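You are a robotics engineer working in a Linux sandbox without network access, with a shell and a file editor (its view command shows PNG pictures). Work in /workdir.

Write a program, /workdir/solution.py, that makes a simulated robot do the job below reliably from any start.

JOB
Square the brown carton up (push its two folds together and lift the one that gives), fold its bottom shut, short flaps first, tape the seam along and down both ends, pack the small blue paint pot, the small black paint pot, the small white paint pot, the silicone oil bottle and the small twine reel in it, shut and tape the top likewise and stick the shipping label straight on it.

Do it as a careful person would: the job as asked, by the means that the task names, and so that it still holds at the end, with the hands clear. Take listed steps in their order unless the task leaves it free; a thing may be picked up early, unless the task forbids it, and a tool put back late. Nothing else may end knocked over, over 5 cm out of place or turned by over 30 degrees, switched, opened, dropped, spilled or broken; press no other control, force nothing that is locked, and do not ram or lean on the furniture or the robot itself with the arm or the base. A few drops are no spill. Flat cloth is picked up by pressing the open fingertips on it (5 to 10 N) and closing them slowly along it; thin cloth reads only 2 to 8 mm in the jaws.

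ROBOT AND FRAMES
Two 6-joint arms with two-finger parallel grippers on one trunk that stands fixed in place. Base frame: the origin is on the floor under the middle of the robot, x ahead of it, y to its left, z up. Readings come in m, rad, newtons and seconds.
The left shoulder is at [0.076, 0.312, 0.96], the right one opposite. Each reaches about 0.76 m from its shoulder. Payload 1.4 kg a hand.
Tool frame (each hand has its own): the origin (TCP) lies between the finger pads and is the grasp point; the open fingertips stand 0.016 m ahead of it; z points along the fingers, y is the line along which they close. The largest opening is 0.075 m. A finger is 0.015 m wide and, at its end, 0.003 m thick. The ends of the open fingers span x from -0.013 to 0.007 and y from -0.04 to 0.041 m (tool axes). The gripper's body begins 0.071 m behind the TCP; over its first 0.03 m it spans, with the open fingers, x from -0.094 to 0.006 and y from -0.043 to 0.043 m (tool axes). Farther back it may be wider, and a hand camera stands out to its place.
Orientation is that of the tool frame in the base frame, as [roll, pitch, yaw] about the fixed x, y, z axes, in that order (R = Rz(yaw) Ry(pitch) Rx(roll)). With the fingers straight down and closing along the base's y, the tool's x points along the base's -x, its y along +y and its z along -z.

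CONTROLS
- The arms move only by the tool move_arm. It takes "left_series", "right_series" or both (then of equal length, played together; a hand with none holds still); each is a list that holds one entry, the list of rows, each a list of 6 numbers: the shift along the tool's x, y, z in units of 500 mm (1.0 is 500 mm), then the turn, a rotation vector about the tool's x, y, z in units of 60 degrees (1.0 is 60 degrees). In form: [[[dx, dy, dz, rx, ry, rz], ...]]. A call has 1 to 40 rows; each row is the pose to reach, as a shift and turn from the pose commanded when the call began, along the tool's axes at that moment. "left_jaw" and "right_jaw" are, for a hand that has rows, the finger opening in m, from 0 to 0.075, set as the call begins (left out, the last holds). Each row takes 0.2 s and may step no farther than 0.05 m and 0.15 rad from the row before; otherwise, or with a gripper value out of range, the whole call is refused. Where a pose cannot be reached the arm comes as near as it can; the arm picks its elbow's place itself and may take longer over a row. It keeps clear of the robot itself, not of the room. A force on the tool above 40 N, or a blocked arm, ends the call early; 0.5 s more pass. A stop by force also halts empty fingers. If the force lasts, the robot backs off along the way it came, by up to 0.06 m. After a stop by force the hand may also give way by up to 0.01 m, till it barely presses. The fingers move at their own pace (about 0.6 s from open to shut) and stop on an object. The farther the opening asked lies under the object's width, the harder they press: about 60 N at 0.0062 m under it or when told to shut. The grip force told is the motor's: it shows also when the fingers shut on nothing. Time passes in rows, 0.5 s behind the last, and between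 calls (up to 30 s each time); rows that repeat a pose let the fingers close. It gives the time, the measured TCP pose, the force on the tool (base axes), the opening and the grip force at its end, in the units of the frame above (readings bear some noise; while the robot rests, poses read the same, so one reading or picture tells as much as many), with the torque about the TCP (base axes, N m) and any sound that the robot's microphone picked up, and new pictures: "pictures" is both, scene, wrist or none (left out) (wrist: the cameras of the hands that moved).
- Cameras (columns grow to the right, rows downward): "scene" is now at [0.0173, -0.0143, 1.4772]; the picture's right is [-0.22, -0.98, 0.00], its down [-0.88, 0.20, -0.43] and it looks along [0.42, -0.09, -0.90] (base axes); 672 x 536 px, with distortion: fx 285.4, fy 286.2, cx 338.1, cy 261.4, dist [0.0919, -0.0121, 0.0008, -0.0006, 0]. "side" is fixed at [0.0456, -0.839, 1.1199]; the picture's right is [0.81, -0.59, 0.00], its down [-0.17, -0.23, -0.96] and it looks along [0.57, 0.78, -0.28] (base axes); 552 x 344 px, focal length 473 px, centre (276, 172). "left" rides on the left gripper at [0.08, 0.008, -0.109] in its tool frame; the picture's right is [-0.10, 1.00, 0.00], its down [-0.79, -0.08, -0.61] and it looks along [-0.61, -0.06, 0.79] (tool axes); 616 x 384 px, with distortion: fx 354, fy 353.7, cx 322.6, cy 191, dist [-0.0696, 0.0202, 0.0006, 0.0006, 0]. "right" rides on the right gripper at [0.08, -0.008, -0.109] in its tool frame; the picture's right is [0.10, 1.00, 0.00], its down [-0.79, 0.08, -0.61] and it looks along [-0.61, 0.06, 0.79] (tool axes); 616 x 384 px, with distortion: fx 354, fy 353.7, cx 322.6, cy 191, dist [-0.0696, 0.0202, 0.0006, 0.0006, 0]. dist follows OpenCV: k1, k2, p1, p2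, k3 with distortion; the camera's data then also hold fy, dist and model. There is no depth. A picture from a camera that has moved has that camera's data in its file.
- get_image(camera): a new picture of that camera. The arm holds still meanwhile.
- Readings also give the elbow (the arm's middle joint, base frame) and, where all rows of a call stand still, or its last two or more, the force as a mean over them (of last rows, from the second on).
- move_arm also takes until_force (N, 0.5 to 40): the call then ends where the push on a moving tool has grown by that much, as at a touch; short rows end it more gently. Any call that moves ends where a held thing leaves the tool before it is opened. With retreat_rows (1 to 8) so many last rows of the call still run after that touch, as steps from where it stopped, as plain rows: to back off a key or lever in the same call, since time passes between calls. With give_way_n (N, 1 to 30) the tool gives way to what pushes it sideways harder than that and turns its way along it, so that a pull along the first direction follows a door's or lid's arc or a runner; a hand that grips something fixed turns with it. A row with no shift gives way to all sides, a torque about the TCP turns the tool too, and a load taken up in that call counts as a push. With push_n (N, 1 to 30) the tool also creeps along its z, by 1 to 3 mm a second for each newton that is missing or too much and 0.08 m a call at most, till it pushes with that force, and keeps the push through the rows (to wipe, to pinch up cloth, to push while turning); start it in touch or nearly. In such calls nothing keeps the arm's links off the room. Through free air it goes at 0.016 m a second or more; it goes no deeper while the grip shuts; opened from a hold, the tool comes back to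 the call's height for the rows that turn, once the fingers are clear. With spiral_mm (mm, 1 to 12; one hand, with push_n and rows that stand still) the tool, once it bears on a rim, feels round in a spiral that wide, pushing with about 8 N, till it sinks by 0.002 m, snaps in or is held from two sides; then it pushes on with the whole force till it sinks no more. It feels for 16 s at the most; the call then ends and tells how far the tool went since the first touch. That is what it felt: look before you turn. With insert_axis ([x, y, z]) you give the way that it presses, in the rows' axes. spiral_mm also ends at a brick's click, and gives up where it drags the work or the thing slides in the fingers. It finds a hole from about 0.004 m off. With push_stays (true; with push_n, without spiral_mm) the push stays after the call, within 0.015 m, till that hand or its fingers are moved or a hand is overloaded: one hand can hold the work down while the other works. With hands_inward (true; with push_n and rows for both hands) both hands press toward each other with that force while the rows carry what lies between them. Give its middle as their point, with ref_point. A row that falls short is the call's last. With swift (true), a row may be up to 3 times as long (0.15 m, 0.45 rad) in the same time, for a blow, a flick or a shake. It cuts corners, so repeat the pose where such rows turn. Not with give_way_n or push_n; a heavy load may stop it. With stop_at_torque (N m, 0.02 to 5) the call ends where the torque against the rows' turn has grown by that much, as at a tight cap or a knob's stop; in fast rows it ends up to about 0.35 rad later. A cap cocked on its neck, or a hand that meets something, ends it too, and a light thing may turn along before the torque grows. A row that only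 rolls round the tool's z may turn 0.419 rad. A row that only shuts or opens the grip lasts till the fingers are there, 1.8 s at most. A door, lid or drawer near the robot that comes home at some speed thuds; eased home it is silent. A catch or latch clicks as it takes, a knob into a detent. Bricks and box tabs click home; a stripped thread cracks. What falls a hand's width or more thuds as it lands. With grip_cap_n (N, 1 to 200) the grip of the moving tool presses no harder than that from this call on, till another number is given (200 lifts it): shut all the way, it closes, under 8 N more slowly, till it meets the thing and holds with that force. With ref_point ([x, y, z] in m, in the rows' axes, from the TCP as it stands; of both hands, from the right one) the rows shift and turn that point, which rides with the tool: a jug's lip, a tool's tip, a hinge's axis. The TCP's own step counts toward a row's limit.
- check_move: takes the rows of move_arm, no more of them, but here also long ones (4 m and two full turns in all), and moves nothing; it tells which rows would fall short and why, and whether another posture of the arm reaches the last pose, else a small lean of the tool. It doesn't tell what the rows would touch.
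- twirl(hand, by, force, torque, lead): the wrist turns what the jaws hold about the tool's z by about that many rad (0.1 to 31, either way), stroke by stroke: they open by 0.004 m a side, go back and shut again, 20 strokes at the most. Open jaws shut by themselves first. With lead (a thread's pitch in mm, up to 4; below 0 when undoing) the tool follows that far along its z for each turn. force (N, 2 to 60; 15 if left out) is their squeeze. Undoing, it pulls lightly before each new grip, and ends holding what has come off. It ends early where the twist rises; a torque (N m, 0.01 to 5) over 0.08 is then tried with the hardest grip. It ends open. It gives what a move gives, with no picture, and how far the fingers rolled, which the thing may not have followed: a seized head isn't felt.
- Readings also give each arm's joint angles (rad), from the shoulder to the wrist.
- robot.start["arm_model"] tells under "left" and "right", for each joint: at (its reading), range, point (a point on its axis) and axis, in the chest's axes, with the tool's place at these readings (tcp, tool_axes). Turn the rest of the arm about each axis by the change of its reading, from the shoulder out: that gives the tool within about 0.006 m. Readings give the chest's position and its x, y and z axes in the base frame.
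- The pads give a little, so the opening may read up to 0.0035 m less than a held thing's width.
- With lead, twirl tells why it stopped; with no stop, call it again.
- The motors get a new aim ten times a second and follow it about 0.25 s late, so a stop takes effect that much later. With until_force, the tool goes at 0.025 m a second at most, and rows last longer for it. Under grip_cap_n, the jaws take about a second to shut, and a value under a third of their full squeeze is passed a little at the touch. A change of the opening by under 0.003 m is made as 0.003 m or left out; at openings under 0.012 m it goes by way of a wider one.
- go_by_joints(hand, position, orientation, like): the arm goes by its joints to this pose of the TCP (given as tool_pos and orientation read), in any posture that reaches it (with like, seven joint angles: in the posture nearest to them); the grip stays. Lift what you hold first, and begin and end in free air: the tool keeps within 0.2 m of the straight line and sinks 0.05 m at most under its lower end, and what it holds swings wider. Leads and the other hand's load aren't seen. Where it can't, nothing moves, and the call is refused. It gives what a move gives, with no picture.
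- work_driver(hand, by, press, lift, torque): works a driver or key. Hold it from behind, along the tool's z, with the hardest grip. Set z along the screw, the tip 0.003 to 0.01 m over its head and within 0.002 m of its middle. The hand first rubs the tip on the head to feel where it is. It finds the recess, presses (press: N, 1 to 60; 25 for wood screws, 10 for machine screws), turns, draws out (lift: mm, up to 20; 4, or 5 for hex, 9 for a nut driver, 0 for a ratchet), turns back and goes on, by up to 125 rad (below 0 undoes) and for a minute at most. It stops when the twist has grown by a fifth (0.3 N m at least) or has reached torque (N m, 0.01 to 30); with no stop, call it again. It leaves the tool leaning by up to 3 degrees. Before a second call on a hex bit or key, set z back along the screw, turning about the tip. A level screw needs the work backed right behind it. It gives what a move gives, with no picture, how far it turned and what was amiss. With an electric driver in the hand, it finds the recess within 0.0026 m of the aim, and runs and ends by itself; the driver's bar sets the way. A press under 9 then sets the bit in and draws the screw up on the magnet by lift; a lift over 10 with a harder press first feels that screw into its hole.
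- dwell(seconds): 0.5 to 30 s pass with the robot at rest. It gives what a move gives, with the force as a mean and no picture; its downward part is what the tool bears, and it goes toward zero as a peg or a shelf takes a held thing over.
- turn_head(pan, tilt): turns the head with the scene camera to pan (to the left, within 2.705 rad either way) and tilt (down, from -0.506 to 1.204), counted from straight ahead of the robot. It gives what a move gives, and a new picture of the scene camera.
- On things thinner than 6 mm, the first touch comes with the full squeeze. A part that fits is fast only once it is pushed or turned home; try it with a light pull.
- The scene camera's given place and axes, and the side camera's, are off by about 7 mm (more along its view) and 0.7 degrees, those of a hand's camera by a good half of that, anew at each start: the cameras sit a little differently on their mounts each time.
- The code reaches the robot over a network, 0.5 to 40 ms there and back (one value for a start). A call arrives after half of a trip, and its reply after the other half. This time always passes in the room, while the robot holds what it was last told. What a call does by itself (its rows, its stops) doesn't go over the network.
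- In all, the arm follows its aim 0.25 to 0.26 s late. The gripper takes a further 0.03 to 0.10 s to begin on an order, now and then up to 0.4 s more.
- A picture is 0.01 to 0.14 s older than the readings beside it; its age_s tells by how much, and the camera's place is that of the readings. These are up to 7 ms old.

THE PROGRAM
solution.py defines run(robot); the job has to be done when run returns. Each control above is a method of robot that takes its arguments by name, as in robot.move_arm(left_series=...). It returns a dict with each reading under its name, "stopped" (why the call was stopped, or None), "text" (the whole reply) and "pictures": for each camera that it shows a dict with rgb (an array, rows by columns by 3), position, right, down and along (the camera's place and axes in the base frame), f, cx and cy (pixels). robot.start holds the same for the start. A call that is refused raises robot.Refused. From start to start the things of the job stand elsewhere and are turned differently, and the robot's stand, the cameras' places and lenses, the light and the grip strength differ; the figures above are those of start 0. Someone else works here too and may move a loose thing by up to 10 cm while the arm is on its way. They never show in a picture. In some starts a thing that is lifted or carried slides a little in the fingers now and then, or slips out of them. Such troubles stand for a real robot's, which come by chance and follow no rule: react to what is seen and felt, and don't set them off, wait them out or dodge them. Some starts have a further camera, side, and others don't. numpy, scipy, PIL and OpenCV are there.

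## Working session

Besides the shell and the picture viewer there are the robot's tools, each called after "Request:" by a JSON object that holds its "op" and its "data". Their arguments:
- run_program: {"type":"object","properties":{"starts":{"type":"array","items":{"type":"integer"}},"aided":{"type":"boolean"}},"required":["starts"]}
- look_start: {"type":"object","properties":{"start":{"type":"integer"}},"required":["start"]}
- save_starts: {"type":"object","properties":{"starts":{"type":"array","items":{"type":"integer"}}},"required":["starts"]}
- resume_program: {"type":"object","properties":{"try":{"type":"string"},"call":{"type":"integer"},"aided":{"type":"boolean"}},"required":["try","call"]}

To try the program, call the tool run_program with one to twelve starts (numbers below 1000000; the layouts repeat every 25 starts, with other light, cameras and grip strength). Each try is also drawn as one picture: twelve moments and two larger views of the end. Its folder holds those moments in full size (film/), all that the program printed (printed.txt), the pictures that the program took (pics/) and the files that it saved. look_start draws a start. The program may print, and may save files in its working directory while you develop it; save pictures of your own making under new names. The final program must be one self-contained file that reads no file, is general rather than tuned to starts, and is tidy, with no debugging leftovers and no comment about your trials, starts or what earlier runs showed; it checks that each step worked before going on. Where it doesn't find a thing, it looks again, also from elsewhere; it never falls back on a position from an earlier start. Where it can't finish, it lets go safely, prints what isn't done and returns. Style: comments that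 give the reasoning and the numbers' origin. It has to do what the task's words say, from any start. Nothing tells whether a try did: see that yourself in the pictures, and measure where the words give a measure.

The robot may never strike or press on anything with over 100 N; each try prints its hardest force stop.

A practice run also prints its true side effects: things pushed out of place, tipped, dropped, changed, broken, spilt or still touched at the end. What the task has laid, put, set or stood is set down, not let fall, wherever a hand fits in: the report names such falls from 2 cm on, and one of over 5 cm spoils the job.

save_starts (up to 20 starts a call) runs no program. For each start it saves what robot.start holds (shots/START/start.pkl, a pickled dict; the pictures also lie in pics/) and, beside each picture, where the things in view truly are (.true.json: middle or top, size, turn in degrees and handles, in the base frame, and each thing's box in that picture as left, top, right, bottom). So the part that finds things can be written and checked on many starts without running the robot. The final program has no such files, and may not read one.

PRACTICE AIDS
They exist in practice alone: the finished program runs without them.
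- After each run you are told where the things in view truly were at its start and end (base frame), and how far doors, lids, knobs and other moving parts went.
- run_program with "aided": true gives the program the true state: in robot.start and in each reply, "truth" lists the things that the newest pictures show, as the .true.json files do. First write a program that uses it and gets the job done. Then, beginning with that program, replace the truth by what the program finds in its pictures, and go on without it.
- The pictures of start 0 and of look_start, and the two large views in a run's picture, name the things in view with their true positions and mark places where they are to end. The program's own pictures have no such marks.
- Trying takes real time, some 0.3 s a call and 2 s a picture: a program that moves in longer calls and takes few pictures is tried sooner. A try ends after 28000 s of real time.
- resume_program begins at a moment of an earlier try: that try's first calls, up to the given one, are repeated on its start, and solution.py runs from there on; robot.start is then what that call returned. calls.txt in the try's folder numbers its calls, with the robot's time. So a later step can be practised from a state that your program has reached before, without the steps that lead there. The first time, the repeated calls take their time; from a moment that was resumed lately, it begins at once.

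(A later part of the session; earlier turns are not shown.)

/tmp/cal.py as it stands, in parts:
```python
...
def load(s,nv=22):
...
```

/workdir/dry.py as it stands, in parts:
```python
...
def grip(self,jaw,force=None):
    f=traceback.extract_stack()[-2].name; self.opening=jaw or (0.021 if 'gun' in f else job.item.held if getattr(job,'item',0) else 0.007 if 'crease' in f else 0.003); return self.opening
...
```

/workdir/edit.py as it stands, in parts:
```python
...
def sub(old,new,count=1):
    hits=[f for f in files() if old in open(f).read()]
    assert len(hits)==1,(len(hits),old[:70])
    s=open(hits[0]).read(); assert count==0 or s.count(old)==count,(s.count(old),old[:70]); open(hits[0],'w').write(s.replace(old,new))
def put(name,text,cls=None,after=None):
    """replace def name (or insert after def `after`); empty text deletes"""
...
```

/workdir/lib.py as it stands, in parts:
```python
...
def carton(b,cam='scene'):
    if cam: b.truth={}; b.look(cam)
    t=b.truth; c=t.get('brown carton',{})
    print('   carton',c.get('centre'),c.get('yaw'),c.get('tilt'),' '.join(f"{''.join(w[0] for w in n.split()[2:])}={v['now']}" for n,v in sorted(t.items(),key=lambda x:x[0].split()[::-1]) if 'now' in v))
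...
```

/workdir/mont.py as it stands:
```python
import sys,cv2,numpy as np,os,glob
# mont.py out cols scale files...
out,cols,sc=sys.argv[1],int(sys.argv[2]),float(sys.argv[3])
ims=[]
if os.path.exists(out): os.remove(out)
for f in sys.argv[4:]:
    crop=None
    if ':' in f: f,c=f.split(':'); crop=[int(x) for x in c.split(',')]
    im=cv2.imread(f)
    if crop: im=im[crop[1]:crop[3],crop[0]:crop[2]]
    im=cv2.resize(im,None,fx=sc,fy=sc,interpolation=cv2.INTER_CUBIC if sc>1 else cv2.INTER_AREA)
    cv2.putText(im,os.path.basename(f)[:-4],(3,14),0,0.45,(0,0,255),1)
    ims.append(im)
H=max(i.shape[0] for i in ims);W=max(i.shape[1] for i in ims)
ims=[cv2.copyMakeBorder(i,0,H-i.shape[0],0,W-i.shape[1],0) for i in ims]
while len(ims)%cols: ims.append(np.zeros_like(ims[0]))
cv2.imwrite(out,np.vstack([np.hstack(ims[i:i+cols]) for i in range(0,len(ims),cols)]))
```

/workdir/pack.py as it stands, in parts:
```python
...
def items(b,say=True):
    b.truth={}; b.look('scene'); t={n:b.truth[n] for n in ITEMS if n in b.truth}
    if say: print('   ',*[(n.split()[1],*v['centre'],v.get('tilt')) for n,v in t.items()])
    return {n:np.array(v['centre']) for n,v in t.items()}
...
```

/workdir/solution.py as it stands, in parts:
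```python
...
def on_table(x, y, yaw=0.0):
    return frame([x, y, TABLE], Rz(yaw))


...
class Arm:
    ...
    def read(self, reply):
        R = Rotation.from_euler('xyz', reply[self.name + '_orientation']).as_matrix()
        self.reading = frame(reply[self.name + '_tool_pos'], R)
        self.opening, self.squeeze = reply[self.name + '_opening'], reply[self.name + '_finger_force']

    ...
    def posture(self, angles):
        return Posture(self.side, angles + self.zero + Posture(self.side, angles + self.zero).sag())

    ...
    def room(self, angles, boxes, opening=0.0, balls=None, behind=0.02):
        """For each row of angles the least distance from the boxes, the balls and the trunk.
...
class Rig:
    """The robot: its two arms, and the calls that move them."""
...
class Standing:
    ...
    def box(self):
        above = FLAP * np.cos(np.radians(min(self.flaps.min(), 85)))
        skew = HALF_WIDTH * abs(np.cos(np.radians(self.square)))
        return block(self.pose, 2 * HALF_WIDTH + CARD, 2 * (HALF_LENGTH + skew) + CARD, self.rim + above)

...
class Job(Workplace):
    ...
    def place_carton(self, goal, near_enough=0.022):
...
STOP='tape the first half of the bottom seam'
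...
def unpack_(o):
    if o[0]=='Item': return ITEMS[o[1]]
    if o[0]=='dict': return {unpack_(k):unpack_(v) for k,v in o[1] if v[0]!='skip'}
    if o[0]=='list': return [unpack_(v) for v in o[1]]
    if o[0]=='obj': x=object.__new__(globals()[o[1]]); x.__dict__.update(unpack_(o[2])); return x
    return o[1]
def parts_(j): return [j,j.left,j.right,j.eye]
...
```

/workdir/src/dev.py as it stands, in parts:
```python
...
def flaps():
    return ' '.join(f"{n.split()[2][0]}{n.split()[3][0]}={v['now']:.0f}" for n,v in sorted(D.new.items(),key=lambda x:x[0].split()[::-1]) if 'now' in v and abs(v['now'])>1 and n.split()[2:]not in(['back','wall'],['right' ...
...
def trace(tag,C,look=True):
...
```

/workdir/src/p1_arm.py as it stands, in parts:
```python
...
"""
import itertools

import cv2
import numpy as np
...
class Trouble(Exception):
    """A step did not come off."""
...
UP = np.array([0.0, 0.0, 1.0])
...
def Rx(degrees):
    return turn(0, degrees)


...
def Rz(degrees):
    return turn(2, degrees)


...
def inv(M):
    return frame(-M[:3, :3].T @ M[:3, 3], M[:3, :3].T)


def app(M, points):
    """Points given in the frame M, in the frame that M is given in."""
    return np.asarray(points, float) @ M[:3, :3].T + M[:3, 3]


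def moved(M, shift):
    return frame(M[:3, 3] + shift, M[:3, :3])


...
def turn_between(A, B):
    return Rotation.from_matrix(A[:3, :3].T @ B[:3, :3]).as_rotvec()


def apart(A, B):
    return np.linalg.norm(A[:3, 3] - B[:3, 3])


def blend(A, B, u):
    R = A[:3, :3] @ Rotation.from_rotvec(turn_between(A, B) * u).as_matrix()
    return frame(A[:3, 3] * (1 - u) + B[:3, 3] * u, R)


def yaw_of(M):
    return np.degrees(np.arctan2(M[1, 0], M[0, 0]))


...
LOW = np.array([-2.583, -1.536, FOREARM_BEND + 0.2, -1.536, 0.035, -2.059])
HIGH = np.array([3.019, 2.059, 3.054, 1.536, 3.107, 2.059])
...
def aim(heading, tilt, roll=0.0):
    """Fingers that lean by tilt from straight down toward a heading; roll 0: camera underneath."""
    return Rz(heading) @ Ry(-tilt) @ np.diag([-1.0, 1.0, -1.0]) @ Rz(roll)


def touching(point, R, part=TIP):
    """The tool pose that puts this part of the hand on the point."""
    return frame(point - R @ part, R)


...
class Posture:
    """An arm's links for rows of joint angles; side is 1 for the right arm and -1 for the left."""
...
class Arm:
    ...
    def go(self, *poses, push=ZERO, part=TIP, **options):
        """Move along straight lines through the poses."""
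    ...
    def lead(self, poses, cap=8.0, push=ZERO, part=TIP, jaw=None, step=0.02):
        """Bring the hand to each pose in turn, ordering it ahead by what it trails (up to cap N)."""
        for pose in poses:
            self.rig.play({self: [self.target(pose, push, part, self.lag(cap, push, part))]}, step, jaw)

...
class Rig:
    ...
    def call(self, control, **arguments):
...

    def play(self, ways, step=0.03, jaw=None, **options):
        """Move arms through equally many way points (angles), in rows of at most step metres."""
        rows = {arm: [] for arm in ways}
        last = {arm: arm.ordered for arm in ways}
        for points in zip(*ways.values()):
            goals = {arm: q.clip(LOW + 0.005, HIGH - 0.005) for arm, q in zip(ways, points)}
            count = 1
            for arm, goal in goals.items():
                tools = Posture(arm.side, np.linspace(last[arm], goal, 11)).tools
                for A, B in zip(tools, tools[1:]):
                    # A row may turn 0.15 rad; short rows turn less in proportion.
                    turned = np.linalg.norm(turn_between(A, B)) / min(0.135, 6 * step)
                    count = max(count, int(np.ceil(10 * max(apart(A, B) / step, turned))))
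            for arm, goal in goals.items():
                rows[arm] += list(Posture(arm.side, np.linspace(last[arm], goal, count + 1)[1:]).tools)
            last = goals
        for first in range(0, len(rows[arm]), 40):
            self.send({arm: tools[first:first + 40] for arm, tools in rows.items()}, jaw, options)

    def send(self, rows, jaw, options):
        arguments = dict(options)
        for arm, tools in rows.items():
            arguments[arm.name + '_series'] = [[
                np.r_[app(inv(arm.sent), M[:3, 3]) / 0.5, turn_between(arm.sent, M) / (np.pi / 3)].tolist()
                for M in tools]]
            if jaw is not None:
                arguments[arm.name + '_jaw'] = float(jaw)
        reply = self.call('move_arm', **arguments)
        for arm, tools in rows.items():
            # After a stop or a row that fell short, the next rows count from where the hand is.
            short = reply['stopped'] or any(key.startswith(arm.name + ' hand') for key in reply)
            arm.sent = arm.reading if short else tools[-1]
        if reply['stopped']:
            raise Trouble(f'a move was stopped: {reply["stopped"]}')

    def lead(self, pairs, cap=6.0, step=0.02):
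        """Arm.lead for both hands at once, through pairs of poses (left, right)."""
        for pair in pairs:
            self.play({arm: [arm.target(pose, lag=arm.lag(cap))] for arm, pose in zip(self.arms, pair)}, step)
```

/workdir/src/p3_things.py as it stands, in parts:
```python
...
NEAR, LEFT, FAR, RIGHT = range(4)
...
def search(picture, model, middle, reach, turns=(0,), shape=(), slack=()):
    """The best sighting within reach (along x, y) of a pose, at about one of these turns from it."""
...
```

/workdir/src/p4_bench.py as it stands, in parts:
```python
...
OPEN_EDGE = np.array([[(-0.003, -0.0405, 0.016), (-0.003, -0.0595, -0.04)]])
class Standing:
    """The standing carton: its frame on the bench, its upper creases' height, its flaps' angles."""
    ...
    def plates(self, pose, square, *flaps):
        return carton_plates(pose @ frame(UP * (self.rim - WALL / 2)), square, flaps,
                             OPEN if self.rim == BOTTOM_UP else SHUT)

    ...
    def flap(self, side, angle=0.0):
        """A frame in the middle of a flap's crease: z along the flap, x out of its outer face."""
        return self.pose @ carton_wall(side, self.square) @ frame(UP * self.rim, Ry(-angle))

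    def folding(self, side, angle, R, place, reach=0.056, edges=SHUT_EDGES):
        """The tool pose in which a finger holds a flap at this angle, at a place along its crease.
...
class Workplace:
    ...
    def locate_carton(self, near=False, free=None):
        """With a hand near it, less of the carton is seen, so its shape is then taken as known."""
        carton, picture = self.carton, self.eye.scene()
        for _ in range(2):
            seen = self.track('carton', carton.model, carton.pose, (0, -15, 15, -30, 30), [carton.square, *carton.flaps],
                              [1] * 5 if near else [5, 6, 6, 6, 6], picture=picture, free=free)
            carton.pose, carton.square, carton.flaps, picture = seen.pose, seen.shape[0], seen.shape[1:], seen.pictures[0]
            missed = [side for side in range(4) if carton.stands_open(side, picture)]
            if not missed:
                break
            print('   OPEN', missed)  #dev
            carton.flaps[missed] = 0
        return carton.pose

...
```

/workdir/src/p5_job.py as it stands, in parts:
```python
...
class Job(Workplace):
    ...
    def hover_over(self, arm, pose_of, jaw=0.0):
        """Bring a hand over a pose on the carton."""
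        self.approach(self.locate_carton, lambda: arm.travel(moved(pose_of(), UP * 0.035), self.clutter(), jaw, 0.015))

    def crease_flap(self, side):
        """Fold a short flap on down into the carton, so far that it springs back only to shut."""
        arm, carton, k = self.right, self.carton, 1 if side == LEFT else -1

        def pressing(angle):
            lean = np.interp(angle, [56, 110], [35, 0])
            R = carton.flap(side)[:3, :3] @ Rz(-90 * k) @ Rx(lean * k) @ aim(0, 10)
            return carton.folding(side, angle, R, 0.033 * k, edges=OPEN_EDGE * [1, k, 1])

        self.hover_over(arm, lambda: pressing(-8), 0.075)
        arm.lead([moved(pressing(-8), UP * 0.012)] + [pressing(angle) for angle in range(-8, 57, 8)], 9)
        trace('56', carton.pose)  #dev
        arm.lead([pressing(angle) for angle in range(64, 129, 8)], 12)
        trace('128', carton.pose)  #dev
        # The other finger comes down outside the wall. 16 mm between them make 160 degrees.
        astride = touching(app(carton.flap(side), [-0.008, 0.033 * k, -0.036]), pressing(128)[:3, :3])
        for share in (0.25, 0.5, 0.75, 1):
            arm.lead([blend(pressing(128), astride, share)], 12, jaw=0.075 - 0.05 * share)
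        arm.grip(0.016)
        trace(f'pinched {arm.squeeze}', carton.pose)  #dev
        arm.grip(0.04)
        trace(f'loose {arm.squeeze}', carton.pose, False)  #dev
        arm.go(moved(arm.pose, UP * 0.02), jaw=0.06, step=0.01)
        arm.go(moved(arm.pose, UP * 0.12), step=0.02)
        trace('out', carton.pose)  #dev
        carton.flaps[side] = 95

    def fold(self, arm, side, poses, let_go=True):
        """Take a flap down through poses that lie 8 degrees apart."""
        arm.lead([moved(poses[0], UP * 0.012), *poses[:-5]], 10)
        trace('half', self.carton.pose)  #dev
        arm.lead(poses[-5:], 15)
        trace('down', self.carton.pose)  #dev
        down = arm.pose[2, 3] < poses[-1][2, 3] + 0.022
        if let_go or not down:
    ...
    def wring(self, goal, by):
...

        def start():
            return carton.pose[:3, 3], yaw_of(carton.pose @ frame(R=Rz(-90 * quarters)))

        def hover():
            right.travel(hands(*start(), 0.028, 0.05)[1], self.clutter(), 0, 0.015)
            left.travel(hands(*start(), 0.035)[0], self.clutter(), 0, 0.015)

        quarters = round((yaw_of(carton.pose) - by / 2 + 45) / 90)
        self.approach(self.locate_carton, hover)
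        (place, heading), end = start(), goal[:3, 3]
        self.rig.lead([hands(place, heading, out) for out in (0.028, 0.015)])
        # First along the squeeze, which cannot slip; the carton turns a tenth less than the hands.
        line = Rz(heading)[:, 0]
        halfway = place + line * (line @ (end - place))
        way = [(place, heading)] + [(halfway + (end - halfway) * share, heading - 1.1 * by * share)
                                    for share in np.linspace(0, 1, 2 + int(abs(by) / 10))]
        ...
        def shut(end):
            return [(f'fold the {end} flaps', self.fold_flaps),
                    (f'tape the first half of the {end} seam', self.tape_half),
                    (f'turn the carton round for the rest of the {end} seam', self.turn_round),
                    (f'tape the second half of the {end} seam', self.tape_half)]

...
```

```bash
cd /workdir && cat src/dev.py build.py edit.py o.sh crop.py d2.sh; ls; cat runs/077_start0/out.txt | tail -30; tail -5 runs/077_start0/calls.txt | cut -c1-400
```

```text
import sys,os,glob,pickle,traceback,time as _time
np.set_printoptions(precision=3,suppress=True,linewidth=220)
class D: n=0; truth={}; new={}; job=None; t=0; k=0; reply={}; pic=0
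_call=Rig.call
def call(self,control,**a):
    D.n+=1; r=_call(self,control,**a); D.t=r.get('time',D.t); D.reply=r
    if control in('get_image','turn_head'): D.new={t['name']:t for t in r.get('truth') or []}; D.truth.update(D.new)
    for k in r:
        if k.startswith(('left hand','right hand')): print('    SHORT',D.n,k,str(r[k])[:80])
    if r.get('heard') and not set(str(r['heard']).replace(',',' ').split())<= {'rip'} and VERBOSE: print('    heard',D.n,r['heard'])
    return r
Rig.call=call
def overlay(p,parts,out=200,zoom=1.5):
    uv=p.project(np.concatenate([a for a,_ in parts])).clip(-200,900); u,v=(uv.min(0)+uv.max(0))/2; k=out/max(np.ptp(uv,axis=0).max()*zoom,50)
    A=np.array([[k,0,out/2-k*u],[0,k,out/2-k*v]]); rgb=p.rgb[:,:,::-1].copy(); rgb[p.hidden]=rgb[p.hidden]//2+np.uint8([60,0,0]); im=cv2.warpAffine(rgb,A,(out,out),flags=cv2.INTER_CUBIC)
    for P,c in parts: cv2.polylines(im,[cv2.convexHull(((p.project(P)*k+A[:,2]).clip(-4000,4000)*16).astype(np.int32))],1,(0,255,0) if c else (255,0,255),1,16,4)
    return im
def keep(p,parts,tag):
    D.k+=1; im=overlay(p,parts,260); cv2.putText(im,f'{D.n} {tag}',(2,12),0,0.4,(0,255,255)); cv2.imwrite(f'o{D.n:04d}_{D.k:03d}.jpg',im)
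def flaps():
    return ' '.join(f"{n.split()[2][0]}{n.split()[3][0]}={v['now']:.0f}" for n,v in sorted(D.new.items(),key=lambda x:x[0].split()[::-1]) if 'now' in v and abs(v['now'])>1 and n.split()[2:]not in(['back','wall'],['right','wall']))
def check(what,seen,p,model):
    M=seen.pose; e=''; t=D.new
    try:
        if 'carton' in what:
            c=D.job.carton
            if c is None: v=t['brown carton']; e=((M[:2,3]-v['centre'][:2])*1000).round(),round(wrapped(yaw_of(M)-v['yaw']-90,180))
            else:
                P={n.split()[2]:np.array(v['pivot']) for n,v in t.items() if n.endswith('flap')}; a,b=('left','right') if 'left' in P and 'right' in P else ('front','back'); e=((M[:3,3]-(P[a]+P[b])/2)[:2]*1000).round()
        elif 'gun' in what: v=t['red tape gun']; e=((M[:3,3]-v['handles'][0])*1000).round(),round(wrapped(yaw_of(M)-v['yaw'],180))
        elif 'label' in what: v=t['shipping label']; e=((M[:3,3]-v['centre'])*1000).round(),round(wrapped(yaw_of(M)-v['yaw']-90,180))
        else: v=[x for n,x in t.items() if what in n][0]; e=((M[:2,3]-v['centre'][:2])*1000).round(),v['tilt']
    except (KeyError,IndexError): pass
    print(f'   {D.n} {"see" if seen.sure else "UNSURE"} {what}',M[:2,3],round(yaw_of(M)),*([seen.shape.round()] if len(seen.shape) else []),f'{seen.share:.2f} {seen.score:.2f} {seen.doubt[:2].max()*1000:.1f}','e',*(e if isinstance(e,tuple) else [e]),flaps() if 'carton' in what else '')
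    keep(p,model(M,*seen.shape),what)
    if not seen.sure or KEEP: p.layers={}; pickle.dump((p.__dict__,what,M,seen.shape,t),open(f'see{D.n:04d}_{D.k:03d}.pkl','wb'))
def check_held(x,share,pics,G,G0):
    v=D.truth.get('red tape gun'); print(f'   {D.n} held',(x[:3]*1000).round(),np.degrees(x[3:]).round(1),round(share,2),'roller moved',((app(G,ROLLER)-app(G0,ROLLER))*1000).round(),v and ('e',((G[:3,3]-v['handles'][0])*1000).round(),((app(G,[0.093,0.019,0])-v['centre'])*1000).round()))
    for p in pics: keep(p,gun(G),'held')
def trace(tag,C,look=True):
    if not VERBOSE: return
    j=D.job; s=''
    for a in j.rig.arms:
        if apart(a.pose,PARKED[a.name])>0.1: s+=f' {a.name[0]} {(app(inv(C)@a.pose,TIP)*1000).round()} o{a.opening*1000:.0f} F{np.round(D.reply.get(a.name+"_ft_force",ZERO))}'
    if look and VERBOSE>1:
        try: j.rig.call('get_image',camera='side')
        except Trouble: j.rig.call('get_image',camera='scene')
        s+=' '+flaps(); v=D.new.get('brown carton')
        if v: s+=f" c{np.round(v['centre'],3)} t{v.get('tilt')}" 
    print(f'    {D.n} {tag}{s}')
def pack_(o):
    if isinstance(o,Item): return ('Item',ITEMS.index(o))
    if isinstance(o,(Rig,Eye,Arm)): return ('skip',)
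    if isinstance(o,dict): return ('dict',[(pack_(k),pack_(v)) for k,v in o.items()])
    if isinstance(o,list): return ('list',[pack_(v) for v in o])
    if type(o).__name__ in('Standing','Load'): return ('obj',type(o).__name__,pack_(o.__dict__))
    return ('v',o)
def unpack_(o):
    if o[0]=='Item': return ITEMS[o[1]]
    if o[0]=='dict': return {unpack_(k):unpack_(v) for k,v in o[1] if v[0]!='skip'}
    if o[0]=='list': return [unpack_(v) for v in o[1]]
    if o[0]=='obj': x=object.__new__(globals()[o[1]]); x.__dict__.update(unpack_(o[2])); return x
    return o[1]
def parts_(j): return [j,j.left,j.right,j.eye]
def run(robot):
    sys.stdout=open('out.txt','w',buffering=1); t=robot.start['time']; first=0; t0=_time.time()
    if t>0:
        for f in sorted(glob.glob('/workdir/runs/*/ck*.pkl'))[::-1]:
            c=pickle.load(open(f,'rb'))
            if abs(c['t']-t)<0.3 and np.allclose(c['tool'],robot.start['right_tool_pos']+robot.start['left_tool_pos'],atol=0.0005): break
        else: print('NO CHECKPOINT'); return
        robot.start=dict(robot.start,pictures=pickle.load(open('/workdir/shots/0/start.pkl','rb'))['pictures'])
    j=D.job=Job(robot)
    if t>0:
        for o,s in zip(parts_(j),c['state']): o.__dict__.update(unpack_(s))
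        names=[n for n,_ in j.steps()]; first=names.index(c['name']) if c['name'] in names else c['i']; D.n=c['n']; print('resumed',f)
    for i,(name,step) in enumerate(j.steps()):
        if i<first: continue
        print(f'== {D.n} t{D.t:.0f} ({_time.time()-t0:.0f}s) {name}')
        if i: pickle.dump(dict(t=D.t,n=D.n,i=i,name=name,tool=list(j.right.reading[:3,3])+list(j.left.reading[:3,3]),state=[pack_(o.__dict__) for o in parts_(j)]),open(f'ck{i:02d}.pkl','wb'))
        if name==STOP: break
        try: j.attempt(step) if RETRY else step()
        except Trouble as e: print('FAILED',D.n,e,[f'{f.name}:{f.lineno}' for f in traceback.extract_tb(e.__traceback__)][1:]); break
        except Exception: print(traceback.format_exc()); break
    else: print(f'== {D.n} t{D.t:.0f} ({_time.time()-t0:.0f}s) DONE')
"""build.py final | build.py [VERBOSE=1] [STOP='name'] [RETRY=1] [KEEP=1]"""
import sys,glob,re
text='\n'.join(re.sub(r'^from p\d\w+ import \*  #dev\n','',open(f).read()) for f in sorted(glob.glob('/workdir/src/p[0-9]*.py')))
if sys.argv[1:]==['final']: text=''.join(l for l in text.splitlines(True) if not l.rstrip().endswith('#dev'))
else: text+='\nVERBOSE=0; STOP=None; RETRY=0; KEEP=0\n'+'\n'.join(sys.argv[1:])+'\n'+open('/workdir/src/dev.py').read()
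open('/workdir/solution.py','w').write(text); compile(text,'solution.py','exec'); print(len(text.splitlines()),'lines')
"""helpers for editing the sources"""
import re,glob
def files(): return sorted(glob.glob('/workdir/src/*.py'))
def sub(old,new,count=1):
    hits=[f for f in files() if old in open(f).read()]
    assert len(hits)==1,(len(hits),old[:70])
    s=open(hits[0]).read(); assert count==0 or s.count(old)==count,(s.count(old),old[:70]); open(hits[0],'w').write(s.replace(old,new))
def put(name,text,cls=None,after=None):
    """replace def name (or insert after def `after`); empty text deletes"""
    hits=[]
    for f in files():
        if f.endswith('dev.py'): continue
        s=open(f).read(); a=s.find(f'class {cls}') if cls else 0
        if a<0: continue
        ind='    ' if (text.startswith(' ') or cls or not text) else ''
        m=re.compile(rf'^(?:{ind}@\w+\n)?{ind}def {after or name}\(',re.M).search(s,a)
        if m:
            e=re.compile(rf'\n\n+(?= {{0,{len(ind)}}}[^ \n])|\n*\Z').search(s,m.end()); hits.append((f,s,m.start(),e))
    assert len(hits)==1,(name,len(hits))
    f,s,a,e=hits[0]; text=text.strip('\n'); gap='\n\n' if text.startswith(' ') else '\n\n\n'
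    if after: s=s[:e.start()]+gap+text+s[e.start():]
    elif text: s=s[:a]+text+s[e.start():]
    else: s=s[:a]+s[e.end():]
    open(f,'w').write(s)
#!/bin/bash
# o.sh [tail lines] : out.txt of all the runs of the last batch
cd /workdir; B=$(ls -d runs/* | tail -1 | sed 's/_.*//'); for R in ${B}_*; do echo "# $R"; cat $R/out.txt | sed 's/  */ /g; s/\. / /g; s/\.\]/]/g; s/\[ /[/g; s/ \]/]/g' | cut -c1-200 | tail -${1:-30}; grep -A6 Traceback $R/printed.txt | tail -5; done; true
import cv2,glob,sys,numpy as np
# crop.py n x0 y0 x1 y1 scale [cols] [cam]
R=sorted(glob.glob('runs/*'))[-1]; n,x0,y0,x1,y1=map(int,sys.argv[1:6]); s=float(sys.argv[6]); cols=int(sys.argv[7]) if len(sys.argv)>7 else n
F=sorted(glob.glob(R+'/pics/*%s.png'%(sys.argv[8] if len(sys.argv)>8 else 'side')),key=lambda s:int(s.split('/')[-1].split('_')[0]))[-n:]
I=[cv2.resize(cv2.imread(f)[y0:y1,x0:x1],None,fx=s,fy=s,interpolation=cv2.INTER_CUBIC) for f in F]
while len(I)%cols: I.append(I[0]*0)
cv2.imwrite('v/m.png',np.vstack([np.hstack(I[i:i+cols]) for i in range(0,len(I),cols)]))
print(open(R+'/calls.txt').read().split('\n')[-2][:30])
#!/bin/bash
# dry runs split over two processes
A=(); B=(); i=0; for s in "$@"; do if (( i++ % 2 )); then B+=($s); else A+=($s); fi; done
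cd /workdir; export OMP_NUM_THREADS=1; python dry.py ${A[@]} > /tmp/a.txt 2>&1 & python dry.py ${B[@]} > /tmp/b.txt 2>&1; wait; cat /tmp/a.txt /tmp/b.txt | sed "s/np.float64//g; s/array//g; s/'//g"
__pycache__
body.pkl
build.py
c1.py
c2.py
c3.py
c4.py
cal.py
cal15.pkl
cal18.pkl
cal3.pkl
crop.py
d2.sh
dry.py
edit.py
eye.py
fold.py
g.npy
geo.py
kin.py
label.py
lay.py
layouts.pkl
lib.py
ln.pkl
logs.py
m2.sh
mont.py
o.sh
old
pack.py
pics
plan.py
runs
shots
solution.py
src
start0
survey.py
tape.py
turn.py
v
vis.py
resumed /workdir/runs/076_start0/ck04.pkl
== 136 t0 (0s) fold the bottom flaps
   137 see carton [ 0.474 -0.194] 2 [72.  0.  0. -8. -2.] 0.96 0.91 1.0 e  
   138 see carton [ 0.473 -0.194] 2 [72.  0.  0. -9. -2.] 0.97 0.91 1.0 e  
   140 see carton [ 0.473 -0.194] 2 [72.  0.  0. -9. -2.] 0.99 0.72 1.5 e [-5. 14.] bb=-7 lw=70
    151 56 r [-28. 103. 238.] o74 F[0. 1. 9.] bb=-7 fb=-8 lb=46 ft=2 lw=80 c[ 0.395 -0.203  0.869] t90
    161 128 r [-30. 112. 144.] o75 F[-0. -0.  3.] bb=-7 fb=-1 lb=131 bt=1 lw=87 c[ 0.386 -0.185  0.869] t90
FAILED 165 a move was stopped: stopped in row 1 (right hand): the held thing left the tool; the commanded pose is now the measured one ['fold_flaps:1618', '<lambda>:1613', 'crease_flap:1543', 'lead:441', 'play:497', 'send:513']
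161 257.7 s get_image
162 258.9 s move_arm
163 260.2 s move_arm
164 261.4 s move_arm
165 262.2 s move_arm
```

```bash
cd /workdir && cat > /tmp/e.py <<'EOF'
from edit import *
sub("import itertools\n","import itertools\nimport re\n")
put('play','''
    def play(self, ways, step=0.03, jaw=None, **options):
        """Move arms through equally many way points (angles), in rows of at most step metres."""
        rows = {arm: [arm.ordered] for arm in ways}
        for points in zip(*ways.values()):
            goals = {arm: q.clip(LOW + 0.005, HIGH - 0.005) for arm, q in zip(ways, points)}
            count = 1
            for arm, goal in goals.items():
                tools = Posture(arm.side, np.linspace(rows[arm][-1], goal, 11)).tools
                for A, B in zip(tools, tools[1:]):
                    # A row may turn 0.15 rad; short rows turn less in proportion.
                    turned = np.linalg.norm(turn_between(A, B)) / min(0.135, 6 * step)
                    count = max(count, int(np.ceil(10 * max(apart(A, B) / step, turned))))
            for arm, goal in goals.items():
                rows[arm] += list(np.linspace(rows[arm][-1], goal, count + 1)[1:])
        for first in range(1, len(rows[arm]), 40):
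            stopped = self.send({arm: Q[first:first + 40] for arm, Q in rows.items()}, jaw, options)
            if not stopped:
                continue
            # Fingers that only brush past a flap count as having held it and lost it.
            row = re.search(r'row (\\d+).*left the tool', stopped)
            if not row or any(arm.load.weight for arm in ways):
                raise Trouble(f'a move was {stopped}')
            self.play({arm: Q[first + int(row[1]) - 1:] or Q[-1:] for arm, Q in rows.items()}, step, jaw, **options)
            return
''',cls='Rig')
put('send','''
    def send(self, rows, jaw, options):
        """One call of move_arm. Returns why it was stopped, or None."""
        arguments, tools = dict(options), {arm: Posture(arm.side, Q).tools for arm, Q in rows.items()}
        for arm in rows:
            arguments[arm.name + '_series'] = [[
                np.r_[app(inv(arm.sent), M[:3, 3]) / 0.5, turn_between(arm.sent, M) / (np.pi / 3)].tolist()
                for M in tools[arm]]]
            if jaw is not None:
                arguments[arm.name + '_jaw'] = float(jaw)
        reply = self.call('move_arm', **arguments)
        for arm in rows:
            # After a stop or a row that fell short, the next rows count from where the hand is.
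            short = reply['stopped'] or any(key.startswith(arm.name + ' hand') for key in reply)
            arm.sent = arm.reading if short else tools[arm][-1]
        if reply['stopped']: print('    STOP', reply['stopped'][:90])  #dev
        return reply['stopped']
''',cls='Rig')
EOF
python /tmp/e.py 2>&1 || (cp /tmp/e.py . && python e.py); python build.py VERBOSE=2 "STOP='tape the first half of the bottom seam'"
```

```text
1888 lines
```

Request:
{"op": "resume_program", "data": {"try": "076_start0", "call": 136, "aided": true}}

```text
start 0: the program ran to its end; ended at 306 s after 53 calls; force stops 0; side effects: none; picture: runs/078_start0/film.png
truly, at the start (base frame, m): brown carton middle [0.503, -0.131, 0.742], turned -96.0 degrees; small blue paint pot middle [0.487, 0.254, 0.776], turned -89.0 degrees; brown carton inside top [0.459, -0.126, 0.821], turned -96.0 degrees; small black paint pot middle [0.499, 0.177, 0.776], turned -81.0 degrees; small white paint pot middle [0.512, 0.1, 0.776], turned -73.0 degrees; silicone oil bottle middle [0.413, 0.209, 0.783], turned -81.0 degrees; small twine reel middle [0.428, 0.12, 0.772], turned 99.0 degrees; shipping label middle [0.621, 0.033, 0.815], turned -87.0 degrees; brown carton left bottom flap middle [0.42, -0.095, 0.748], turned to 0.0 degrees (shut 90.0, open 0.0); brown carton front bottom flap middle [0.414, -0.122, 0.742], turned to 0.0 degrees (shut 90.0, open 0.0); brown carton back bottom flap middle [0.397, -0.276, 0.751], turned to 0.0 degrees (shut 90.0, open 0.0); brown carton left wall middle [0.506, -0.104, 0.748], turned to 2.0 degrees (shut 90.0, open 0.0); brown carton right bottom flap middle [0.398, -0.303, 0.744], turned to -0.0 degrees (shut 90.0, open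 0.0); brown carton back wall middle [0.487, -0.285, 0.751], turned to 178.0 degrees (shut 90.0, open 0.0); brown carton right wall middle [0.484, -0.313, 0.744], turned to 2.0 degrees (shut 90.0, open 0.0); brown carton left top flap middle [0.592, -0.113, 0.748], turned to 0.0 degrees (shut 90.0, open 0.0)
truly, at the end (base frame, m): brown carton middle [0.368, -0.316, 0.869], turned -42.0 degrees; small blue paint pot middle [0.487, 0.254, 0.776], turned -89.0 degrees; brown carton inside top [0.421, -0.257, 0.914], turned -42.0 degrees; small black paint pot middle [0.499, 0.177, 0.776], turned -81.0 degrees; small white paint pot middle [0.512, 0.1, 0.776], turned -73.0 degrees; silicone oil bottle middle [0.413, 0.209, 0.783], turned -81.0 degrees; small twine reel middle [0.428, 0.12, 0.772], turned 99.0 degrees; shipping label middle [0.621, 0.033, 0.815], turned -87.0 degrees; brown carton front bottom flap middle [0.367, -0.317, 0.959], turned to -1.2 degrees (shut 90.0, open 0.0); red tape gun middle [0.365, -0.741, 0.769], turned -1.0 degrees; brown carton front top flap middle [0.368, -0.315, 0.779], turned to 1.1 degrees (shut 90.0, open 0.0); brown carton right bottom flap middle [0.502, -0.331, 0.955], turned to 1.5 degrees (shut 90.0, open 0.0); brown carton right wall middle [0.503, -0.331, 0.869], turned to 87.5 degrees (shut 90.0, open 0.0); brown carton left bottom flap middle [0.372, -0.215, 0.915], turned to 91.6 degrees (shut 90.0, open 0.0); brown carton left wall middle [0.344, -0.188, 0.869], turned to 87.5 degrees (shut 90.0, open 0.0)
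truly, parts that move: brown carton left bottom flap turns from 90 (shut) to 0 (open) degrees: 0 at the start, 0 to 164.3 on the way, 91.6 at the end; brown carton front bottom flap turns from 90 (shut) to 0 (open) degrees: 0 at the start, -8.7 to 0.5 on the way, -1.2 at the end; brown carton back bottom flap turns from 90 (shut) to 0 (open) degrees: 0 at the start, -7.2 to 0 on the way, -7.2 at the end; brown carton left wall turns from 90 (shut) to 0 (open) degrees: 2 at the start, 2 to 90.2 on the way, 87.5 at the end; brown carton right bottom flap turns from 90 (shut) to 0 (open) degrees: -0 at the start, -0 to 8 on the way, 1.5 at the end; brown carton back wall turns from 90 (shut) to 0 (open) degrees: 178 at the start, 89.8 to 178 on the way, 92.5 at the end; brown carton right wall turns from 90 (shut) to 0 (open) degrees: 2 at the start, 2 to 90.2 on the way, 87.5 at the end; brown carton left top flap turns from 90 (shut) to 0 (open) degrees: 0 at the start, 0 to 0.1 on the way, 0.1 at the end
```

```bash
cd /workdir && ./o.sh 60
```

```text
# runs/078_start0
resumed /workdir/runs/076_start0/ck04.pkl
== 136 t0 (0s) fold the bottom flaps
 137 see carton [0.474 -0.194] 2 [72 0 0 -8 -2] 0.98 0.91 1.0 e 
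 138 see carton [0.474 -0.194] 2 [72 0 0 -9 -2] 0.97 0.91 0.9 e 
 140 see carton [0.473 -0.194] 2 [72 0 1 -9 -2] 1.00 0.72 1.5 e [-5 14] bb=-7 lw=70
 151 56 r [-28 102 239] o74 F[0 1 9] bb=-7 fb=-7 lb=46 ft=2 lw=80 c[0.395 -0.201 0.869] t90
 161 128 r [-27 116 144] o75 F[-1 -2 2] bb=-7 fb=-1 lb=132 bt=1 lw=87 c[0.388 -0.184 0.869] t90
 STOP stopped in row 2 (right hand): the held thing left the tool; the commanded pose is now the
 168 pinched 2.3 r [-38 107 137] o16 F[0 0 -0] bb=-7 fb=-1 lb=163 ft=1 lw=83 c[0.361 -0.18 0.869] t90
 169 loose 0.0 r [-38 106 137] o40 F[0 0 -1]
 172 out r [-43 104 255] o60 F[0 -0 -1] bb=-7 fb=-1 lb=128 ft=1 lw=87 c[0.36 -0.178 0.869] t90
 174 UNSURE carton [0.472 -0.194] 1 [72 -1 95 -8 -1] 0.36 0.59 7.4 e fb=-1
 174 see carton [0.431 -0.189] -13 [86 0 95 -14 -2] 0.99 0.94 0.8 e fb=-1
 175 see carton [0.431 -0.189] -13 [87 1 95 -14 -2] 1.00 0.94 0.8 e fb=-1
 176 see carton [0.431 -0.189] -13 [87 2 95 -14 -2] 1.00 0.94 0.8 e fb=-1
 179 UNSURE carton [0.434 -0.187] -17 [87 2 95 -14 -2] 0.06 0.31 8.0 e [44 48] bb=-7 lb=92 rb=8 lw=90
 179 see carton [0.434 -0.248] -39 [87 2 95 -14 -2] 0.62 0.56 2.4 e [44 -13] bb=-7 lb=92 rb=8 lw=90
 182 UNSURE carton [0.438 -0.247] -39 [87 2 95 -14 -2] 0.14 0.58 2.4 e [15 13] bb=-7 fb=-1 lb=92 rb=2 lw=88
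 182 UNSURE carton [0.443 -0.239] -45 [87 2 95 -14 -2] 0.21 0.57 2.7 e [20 21] bb=-7 fb=-1 lb=92 rb=2 lw=88
 185 UNSURE carton [0.439 -0.251] -19 [87 2 95 -14 -1] 0.26 0.65 3.4 e [16 9] fb=-1 lb=92 rb=2 ft=1 lw=88
 187 UNSURE carton [0.44 -0.25] -43 [87 2 95 -14 -1] 0.43 0.69 1.0 e [17 9] fb=-1 lb=92 rb=2 ft=1 lw=88
 189 UNSURE carton [0.449 -0.231] -40 [88 2 95 -14 -1] 0.44 0.71 1.4 e [26 29] fb=-1 lb=92 rb=2 ft=1 lw=88
FAILED 189 the carton is not to be seen ['fold_flaps:1625', 'place_carton:1744', 'wring:1716', 'approach:1162', 'locate_carton:1179', 'track:1154', 'find:1144']
```

```bash
cd /workdir && ls runs/078_start0/pics | tail -22 | tr '\n' ' '; python mont.py v/m.png 4 1 $(ls runs/078_start0/o017[69]*.jpg runs/078_start0/o018*.jpg); sed -n '174,183p' runs/078_start0/calls.txt | cut -c1-100
```

```text
204_side.json 204_side.png 207_scene.json 207_scene.png 208_scene.json 208_scene.png 209_scene.json 209_scene.png 212_scene.json 212_scene.png 215_scene.json 215_scene.png 218_scene.json 218_scene.png 219_scene.json 219_scene.png 220_scene.json 220_scene.png 221_scene.json 221_scene.png 222_scene.json 222_scene.png 174 272.4 s get_image
175 273.3 s get_image
176 273.5 s get_image
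177 277.1 s move_arm
178 286.2 s move_arm
179 286.2 s get_image
180 288.7 s move_arm
181 289.4 s move_arm
182 289.4 s get_image
183 298.4 s move_arm
```

View /workdir/v/m.png

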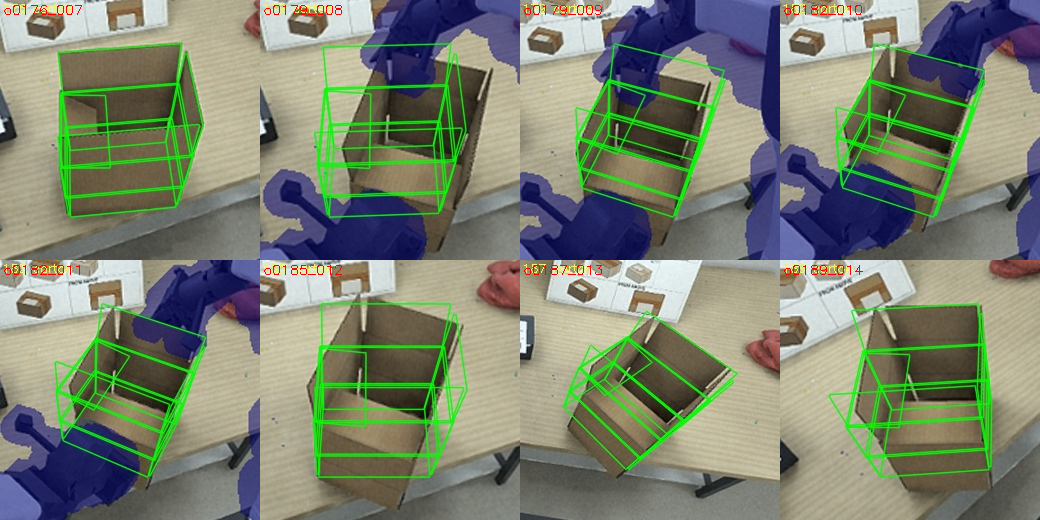

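```bash
cd /workdir && ls runs/078_start0/film; cat runs/078_start0/printed.txt | head -5; python - <<'EOF'
import glob,cv2,numpy as np
F=sorted(glob.glob('runs/078_start0/film/*'))
print(cv2.imread(F[0]).shape)
EOF
```

```text
00_237s.png
01_237s.png
02_237s.png
03_256s.png
04_272s.png
05_273s.png
06_273s.png
07_289s.png
08_301s.png
09_303s.png
10_306s.png
11_306s.png
(400, 640, 3)
```

```bash
cd /workdir && cat dry.py
```

```text
"""dry run on the 25 layouts: ideal arms, things are where they are expected"""
import sys,pickle,os,traceback; sys.path.insert(0,'/workdir/src')
import numpy as np,lay
L=pickle.load(open('/workdir/layouts.pkl','rb')); src=open('/workdir/solution.py').read(); S={'__name__':'sol'}; exec(compile(src,'solution.py','exec'),S); globals().update({k:v for k,v in S.items() if k[0]!='_'})
S['check']=S['check_held']=S['trace']=lambda *a,**k:None
class Fake:
    class Refused(Exception): pass
    def __init__(s,n): s.start=pickle.load(open(f'/workdir/shots/{n}/start.pkl','rb'))
def send(self,rows,jaw,options):
    for arm,tools in rows.items():
        arm.sent=tools[-1]; q=arm.ordered; arm.reading=Posture(arm.side,q).tools[0]
        if jaw is not None: arm.opening=jaw
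        Q=angles_for(arm.side,tools); Q=Q-arm.__dict__.get("ahead",0); fr=[f for f in traceback.extract_stack() if f.filename=='solution.py']; where=[f'{f.name}:{f.lineno}' for f in fr if f.name not in('play','go','lead','travel','grip')][-1]
        skip=('carton','handle','gun',*ITEMS) if 'gun' in where else ('carton',*([job.item] if getattr(job,'item',0) else []))
        c=arm.room(Q,job.clutter(*skip),arm.opening,behind=0).min(); o=arm.room(Q,[],arm.opening,arm.other.balls()).min()
        if c<0.005: warn.setdefault(where+' room',[]).append(round(c*1000))
        elif o<-0.02: warn.setdefault(where+' other',[]).append(round(o*1000))
Rig.send=send
_target=Arm.target
def target(self,pose,push=ZERO,part=TIP,lag=0.0):
    q=_target(self,pose,push,part,lag); a=np.degrees(np.linalg.norm(turn_between(pose,self.posture(q-lag-self.give(self.solve(pose)[0].clip(LOW,HIGH),push,part)).tools[0])))
    self.ahead=self.give(self.solve(pose)[0].clip(LOW,HIGH),push,part)
    if a>8:
        where=[f'{f.name}:{f.lineno}' for f in traceback.extract_stack() if f.filename=='solution.py' and f.name not in('play','go','lead','travel','grip','<listcomp>','<dictcomp>')][-1]; warn.setdefault(where+' lean',[]).append(-round(a))
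    return q
Arm.target=target; Arm.lag=lambda s,*a:np.zeros(6); Arm.angles=property(lambda s:s.ordered-s.give(s.ordered))
def grip(self,jaw,force=None):
    f=traceback.extract_stack()[-2].name; self.opening=jaw or (0.021 if 'gun' in f else job.item.held if getattr(job,'item',0) else 0.007 if 'crease' in f else 0.003); return self.opening
Arm.grip=grip
Workplace.track=lambda self,what,model,pose,turns=(0,),shape=(),*a,**k:Sighting([None],pose,np.array(shape,float),ZERO,1,1)
Workplace.see_gun_in_hand=lambda s:None; Workplace.feel_gun=lambda s:None
def climb(self,z):
    for zz in (z,-0.02,0.0155): self.move(-0.119,zz,np.array([0,4.,0]))
    self.move(-0.1,0.0155,-6*UP); return -0.119
Roller.climb=climb
def move(self,y,z,push):
    pose=self.pose(self.carton,y,z,np.interp(y,[-0.11,-0.05,0.04],[0,2,15]))@self.grip; self.arm.target(pose,self.carton.pose[:3,:3]@push,self.part); self.arm.go(pose)
Roller.move=move
Standing.stands_open=lambda *a:False
for n in map(int,sys.argv[1:]):
    o=L[n]; job=Job(Fake(n)); warn={}; p=Picture.__new__(Picture); p.__dict__.update(o['pic'].__dict__); p.layers={'bench':np.ones(p.shape,np.float32)}; job.eye.scene=lambda *a:p; job.eye.take=lambda *a:p
    job.edge=o['edge']; job.lying=o['flat']; job.feeder=o['feeder']; job.items=dict(zip(ITEMS,o['items']))
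    job.gun=job.gun_home=frame([job.edge+0.14,min(a[:,1].min() for a,_ in flat_carton(job.lying))-0.14,0.769],Rz(-6))
    print('#',n,end=' ')
    if os.path.exists('/workdir/dryhook.py'): exec(open('/workdir/dryhook.py').read())
    for name,step in job.steps()[1:]:
        try: step()
        except Trouble as e: print('  FAILED',name,e,[f'{f.name}:{f.lineno}' for f in traceback.extract_tb(e.__traceback__)][1:]); break
    print('   ',{k:min(v) for k,v in warn.items()})
```

```bash
cd /workdir && cat > /tmp/t.py <<'EOF'
import sys,pickle,numpy as np
S={'__name__':'sol'}; exec(compile(open('/workdir/solution.py').read(),'solution.py','exec'),S); globals().update({k:v for k,v in S.items() if k[0]!='_'}); unpack_=S['unpack_']
class Fake:
    class Refused(Exception): pass
    start=pickle.load(open('/workdir/shots/0/start.pkl','rb'))
j=Job(Fake); c=pickle.load(open('/workdir/runs/076_start0/ck04.pkl','rb'))
for o,s in zip(parts_(j),c['state']): o.__dict__.update(unpack_(s))
j.carton.pose=on_table(0.431,-0.189,-13); j.carton.square=87; j.carton.flaps=np.array([2,95,-14,-2.])
def send(self,rows,jaw,options):
    for arm,Q in rows.items():
        T=arm.posture(np.array(Q)).tools; r=arm.room(np.array(Q),[j.carton.box()],0)
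        print(arm.name,[(*(t[:3,3]*100).round().astype(int).tolist(),int(x*1000)) for t,x in zip(T[::2],r[::2])])
        arm.sent=arm.reading=Posture(arm.side,Q).tools[-1]
Rig.send=send
n=[0]
def loc(near=False,free=None):
    if near: sys.exit()
    return j.carton.pose
j.locate_carton=loc
print(j.home[:3,3])
j.place_carton(j.home,0.035)
EOF
python /tmp/t.py
```

```text
[ 0.46  -0.225  0.74 ]
right [(24, -57, 99, 117), (31, -55, 98, 133), (37, -51, 97, 147), (43, -46, 97, 118), (48, -40, 96, 68), (51, -32, 96, 18), (53, -24, 96, -6)]
left [(21, 57, 98, 100), (23, 54, 93, 85), (29, 53, 94, 115), (34, 51, 95, 140), (37, 51, 97, 152), (40, 48, 96, 152), (43, 44, 95, 152), (47, 40, 94, 153), (51, 34, 93, 154), (52, 29, 94, 153), (51, 24, 94, 152), (48, 20, 93, 152), (46, 13, 91, 117), (44, 6, 89, 54), (40, 0, 87, 31), (34, -5, 86, 22), (32, -10, 87, 36), (32, -14, 90, 27)]
```

```bash
cd /workdir && cat > /tmp/e.py <<'EOF'
from edit import *
put('crease_flap','''
    def crease_flap(self, side):
        """Fold a short flap on down into the carton, so far that it springs back only to shut."""
        arm, carton, k = self.right, self.carton, 1 if side == LEFT else -1

        def shape(angle):
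            # On its way down between the long walls the flap pulls the carton square.
            return Standing(carton.pose, carton.rim, np.interp(angle, [10, 110], [carton.square, 88]))

        def pressing(angle):
            lean = np.interp(angle, [56, 110], [35, 0])
            R = shape(angle).flap(side)[:3, :3] @ Rz(-90 * k) @ Rx(lean * k) @ aim(0, 10)
            return shape(angle).folding(side, angle, R, 0.033 * k, edges=OPEN_EDGE * [1, k, 1])

        self.hover_over(arm, lambda: pressing(-8), 0.075)
        arm.lead([moved(pressing(-8), UP * 0.012)] + [pressing(angle) for angle in range(-8, 57, 8)], 9)
        trace('56', carton.pose)  #dev
        arm.lead([pressing(angle) for angle in range(64, 129, 8)], 12)
        trace('128', carton.pose)  #dev
        # The other finger comes down outside the wall. 15 mm between them make 165 degrees.
        astride = touching(app(shape(128).flap(side), [-0.008, 0.033 * k, -0.036]), pressing(128)[:3, :3])
        for share in (0.25, 0.5, 0.75, 1):
            arm.lead([blend(pressing(128), astride, share)], 12, jaw=0.075 - 0.05 * share)
        arm.grip(0.015)
        caught = arm.squeeze > 0.7  # the crease pushes back with 2 N
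        trace(f'pinched {arm.squeeze}', carton.pose)  #dev
        arm.grip(0.04)
        arm.go(moved(arm.pose, UP * 0.02), jaw=0.06, step=0.01)
        arm.go(moved(arm.pose, UP * 0.12), step=0.02)
        trace('out', carton.pose)  #dev
        if not caught:
            raise Trouble('the flap has slipped past the fingers')
        carton.flaps[side], carton.square = 95, 88
''',cls='Job')
sub("quarters = round((yaw_of(carton.pose) - by / 2 + 45) / 90)","quarters = round((yaw_of(carton.pose) - by / 2 + (45 if by > 45 else 80)) / 90)")
sub("(0, -15, 15, -30, 30), [carton.square","range(-75, 91, 15), [carton.square")
EOF
python /tmp/e.py; python - <<'EOF'
s=open('/workdir/dry.py').read()
s=s.replace("for arm,tools in rows.items():\n        arm.sent","for arm,Q in rows.items():\n        tools=Posture(arm.side,Q).tools; arm.sent")
s=s.replace("        if c<0.005:","        if job.carton and any(f.name=='travel' for f in fr):\n            cc=arm.room(Q,job.carton.plates(job.carton.pose,job.carton.square,*job.carton.flaps),arm.opening).min()\n            if cc<0.008: warn.setdefault(where+' carton',[]).append(round(cc*1000))\n        if c<0.005:")
s=s.replace("f=traceback.extract_stack()[-2].name; self.opening","f=traceback.extract_stack()[-2].name; self.squeeze=3; self.opening")
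open('/workdir/dry.py','w').write(s)
EOF
python build.py VERBOSE=2 "STOP='turn the carton round for the rest of the bottom seam'"; ./d2.sh 0 19 | cut -c1-600
```

```text
1894 lines
# 0   rest [ 0.28 -0.75] 0 flat [ 0.46 -0.18] 0 ((-75, 42, -90), ([1.039, 0.023])) ((62, 45, 90), ([0.439, 0.046])) home [ 0.46  -0.225]
   tilt 46 [0.171 0.027]
   heard 0 0
   heard 0 0
   flip [0.16  0.029] [0.159 0.063]
    {hover:1718 lean: -29, wring:1724 lean: -25, wring:1733 lean: -19}
# 19   rest [ 0.22 -0.77] 0 flat [ 0.49  -0.285] 0 ((-45, 42, 90), ([0.586, 0.018])) ((44, 38, 90), ([0.153, 0.015])) home [ 0.46  -0.293]
   tilt 54 [0.117 0.023]
   heard 0 0
   heard 0 0
   flip [0.582 0.   ] [0.136 0.065]
    {push_folds:1466 room: 1, <lambda>:1532 lean: -16, hold_flaps:1650 lean: -14, hold_flaps:1652 lean: -12, hover:1718 lean: -28, wring:1724 lean: -24, wring:1733 lean: -18, hover:1719 carton: 7, wring:1724 room: 5, hover:1780 room: 0, turn_over:1783 room: 0, turn_over:1788 room: -17}
```

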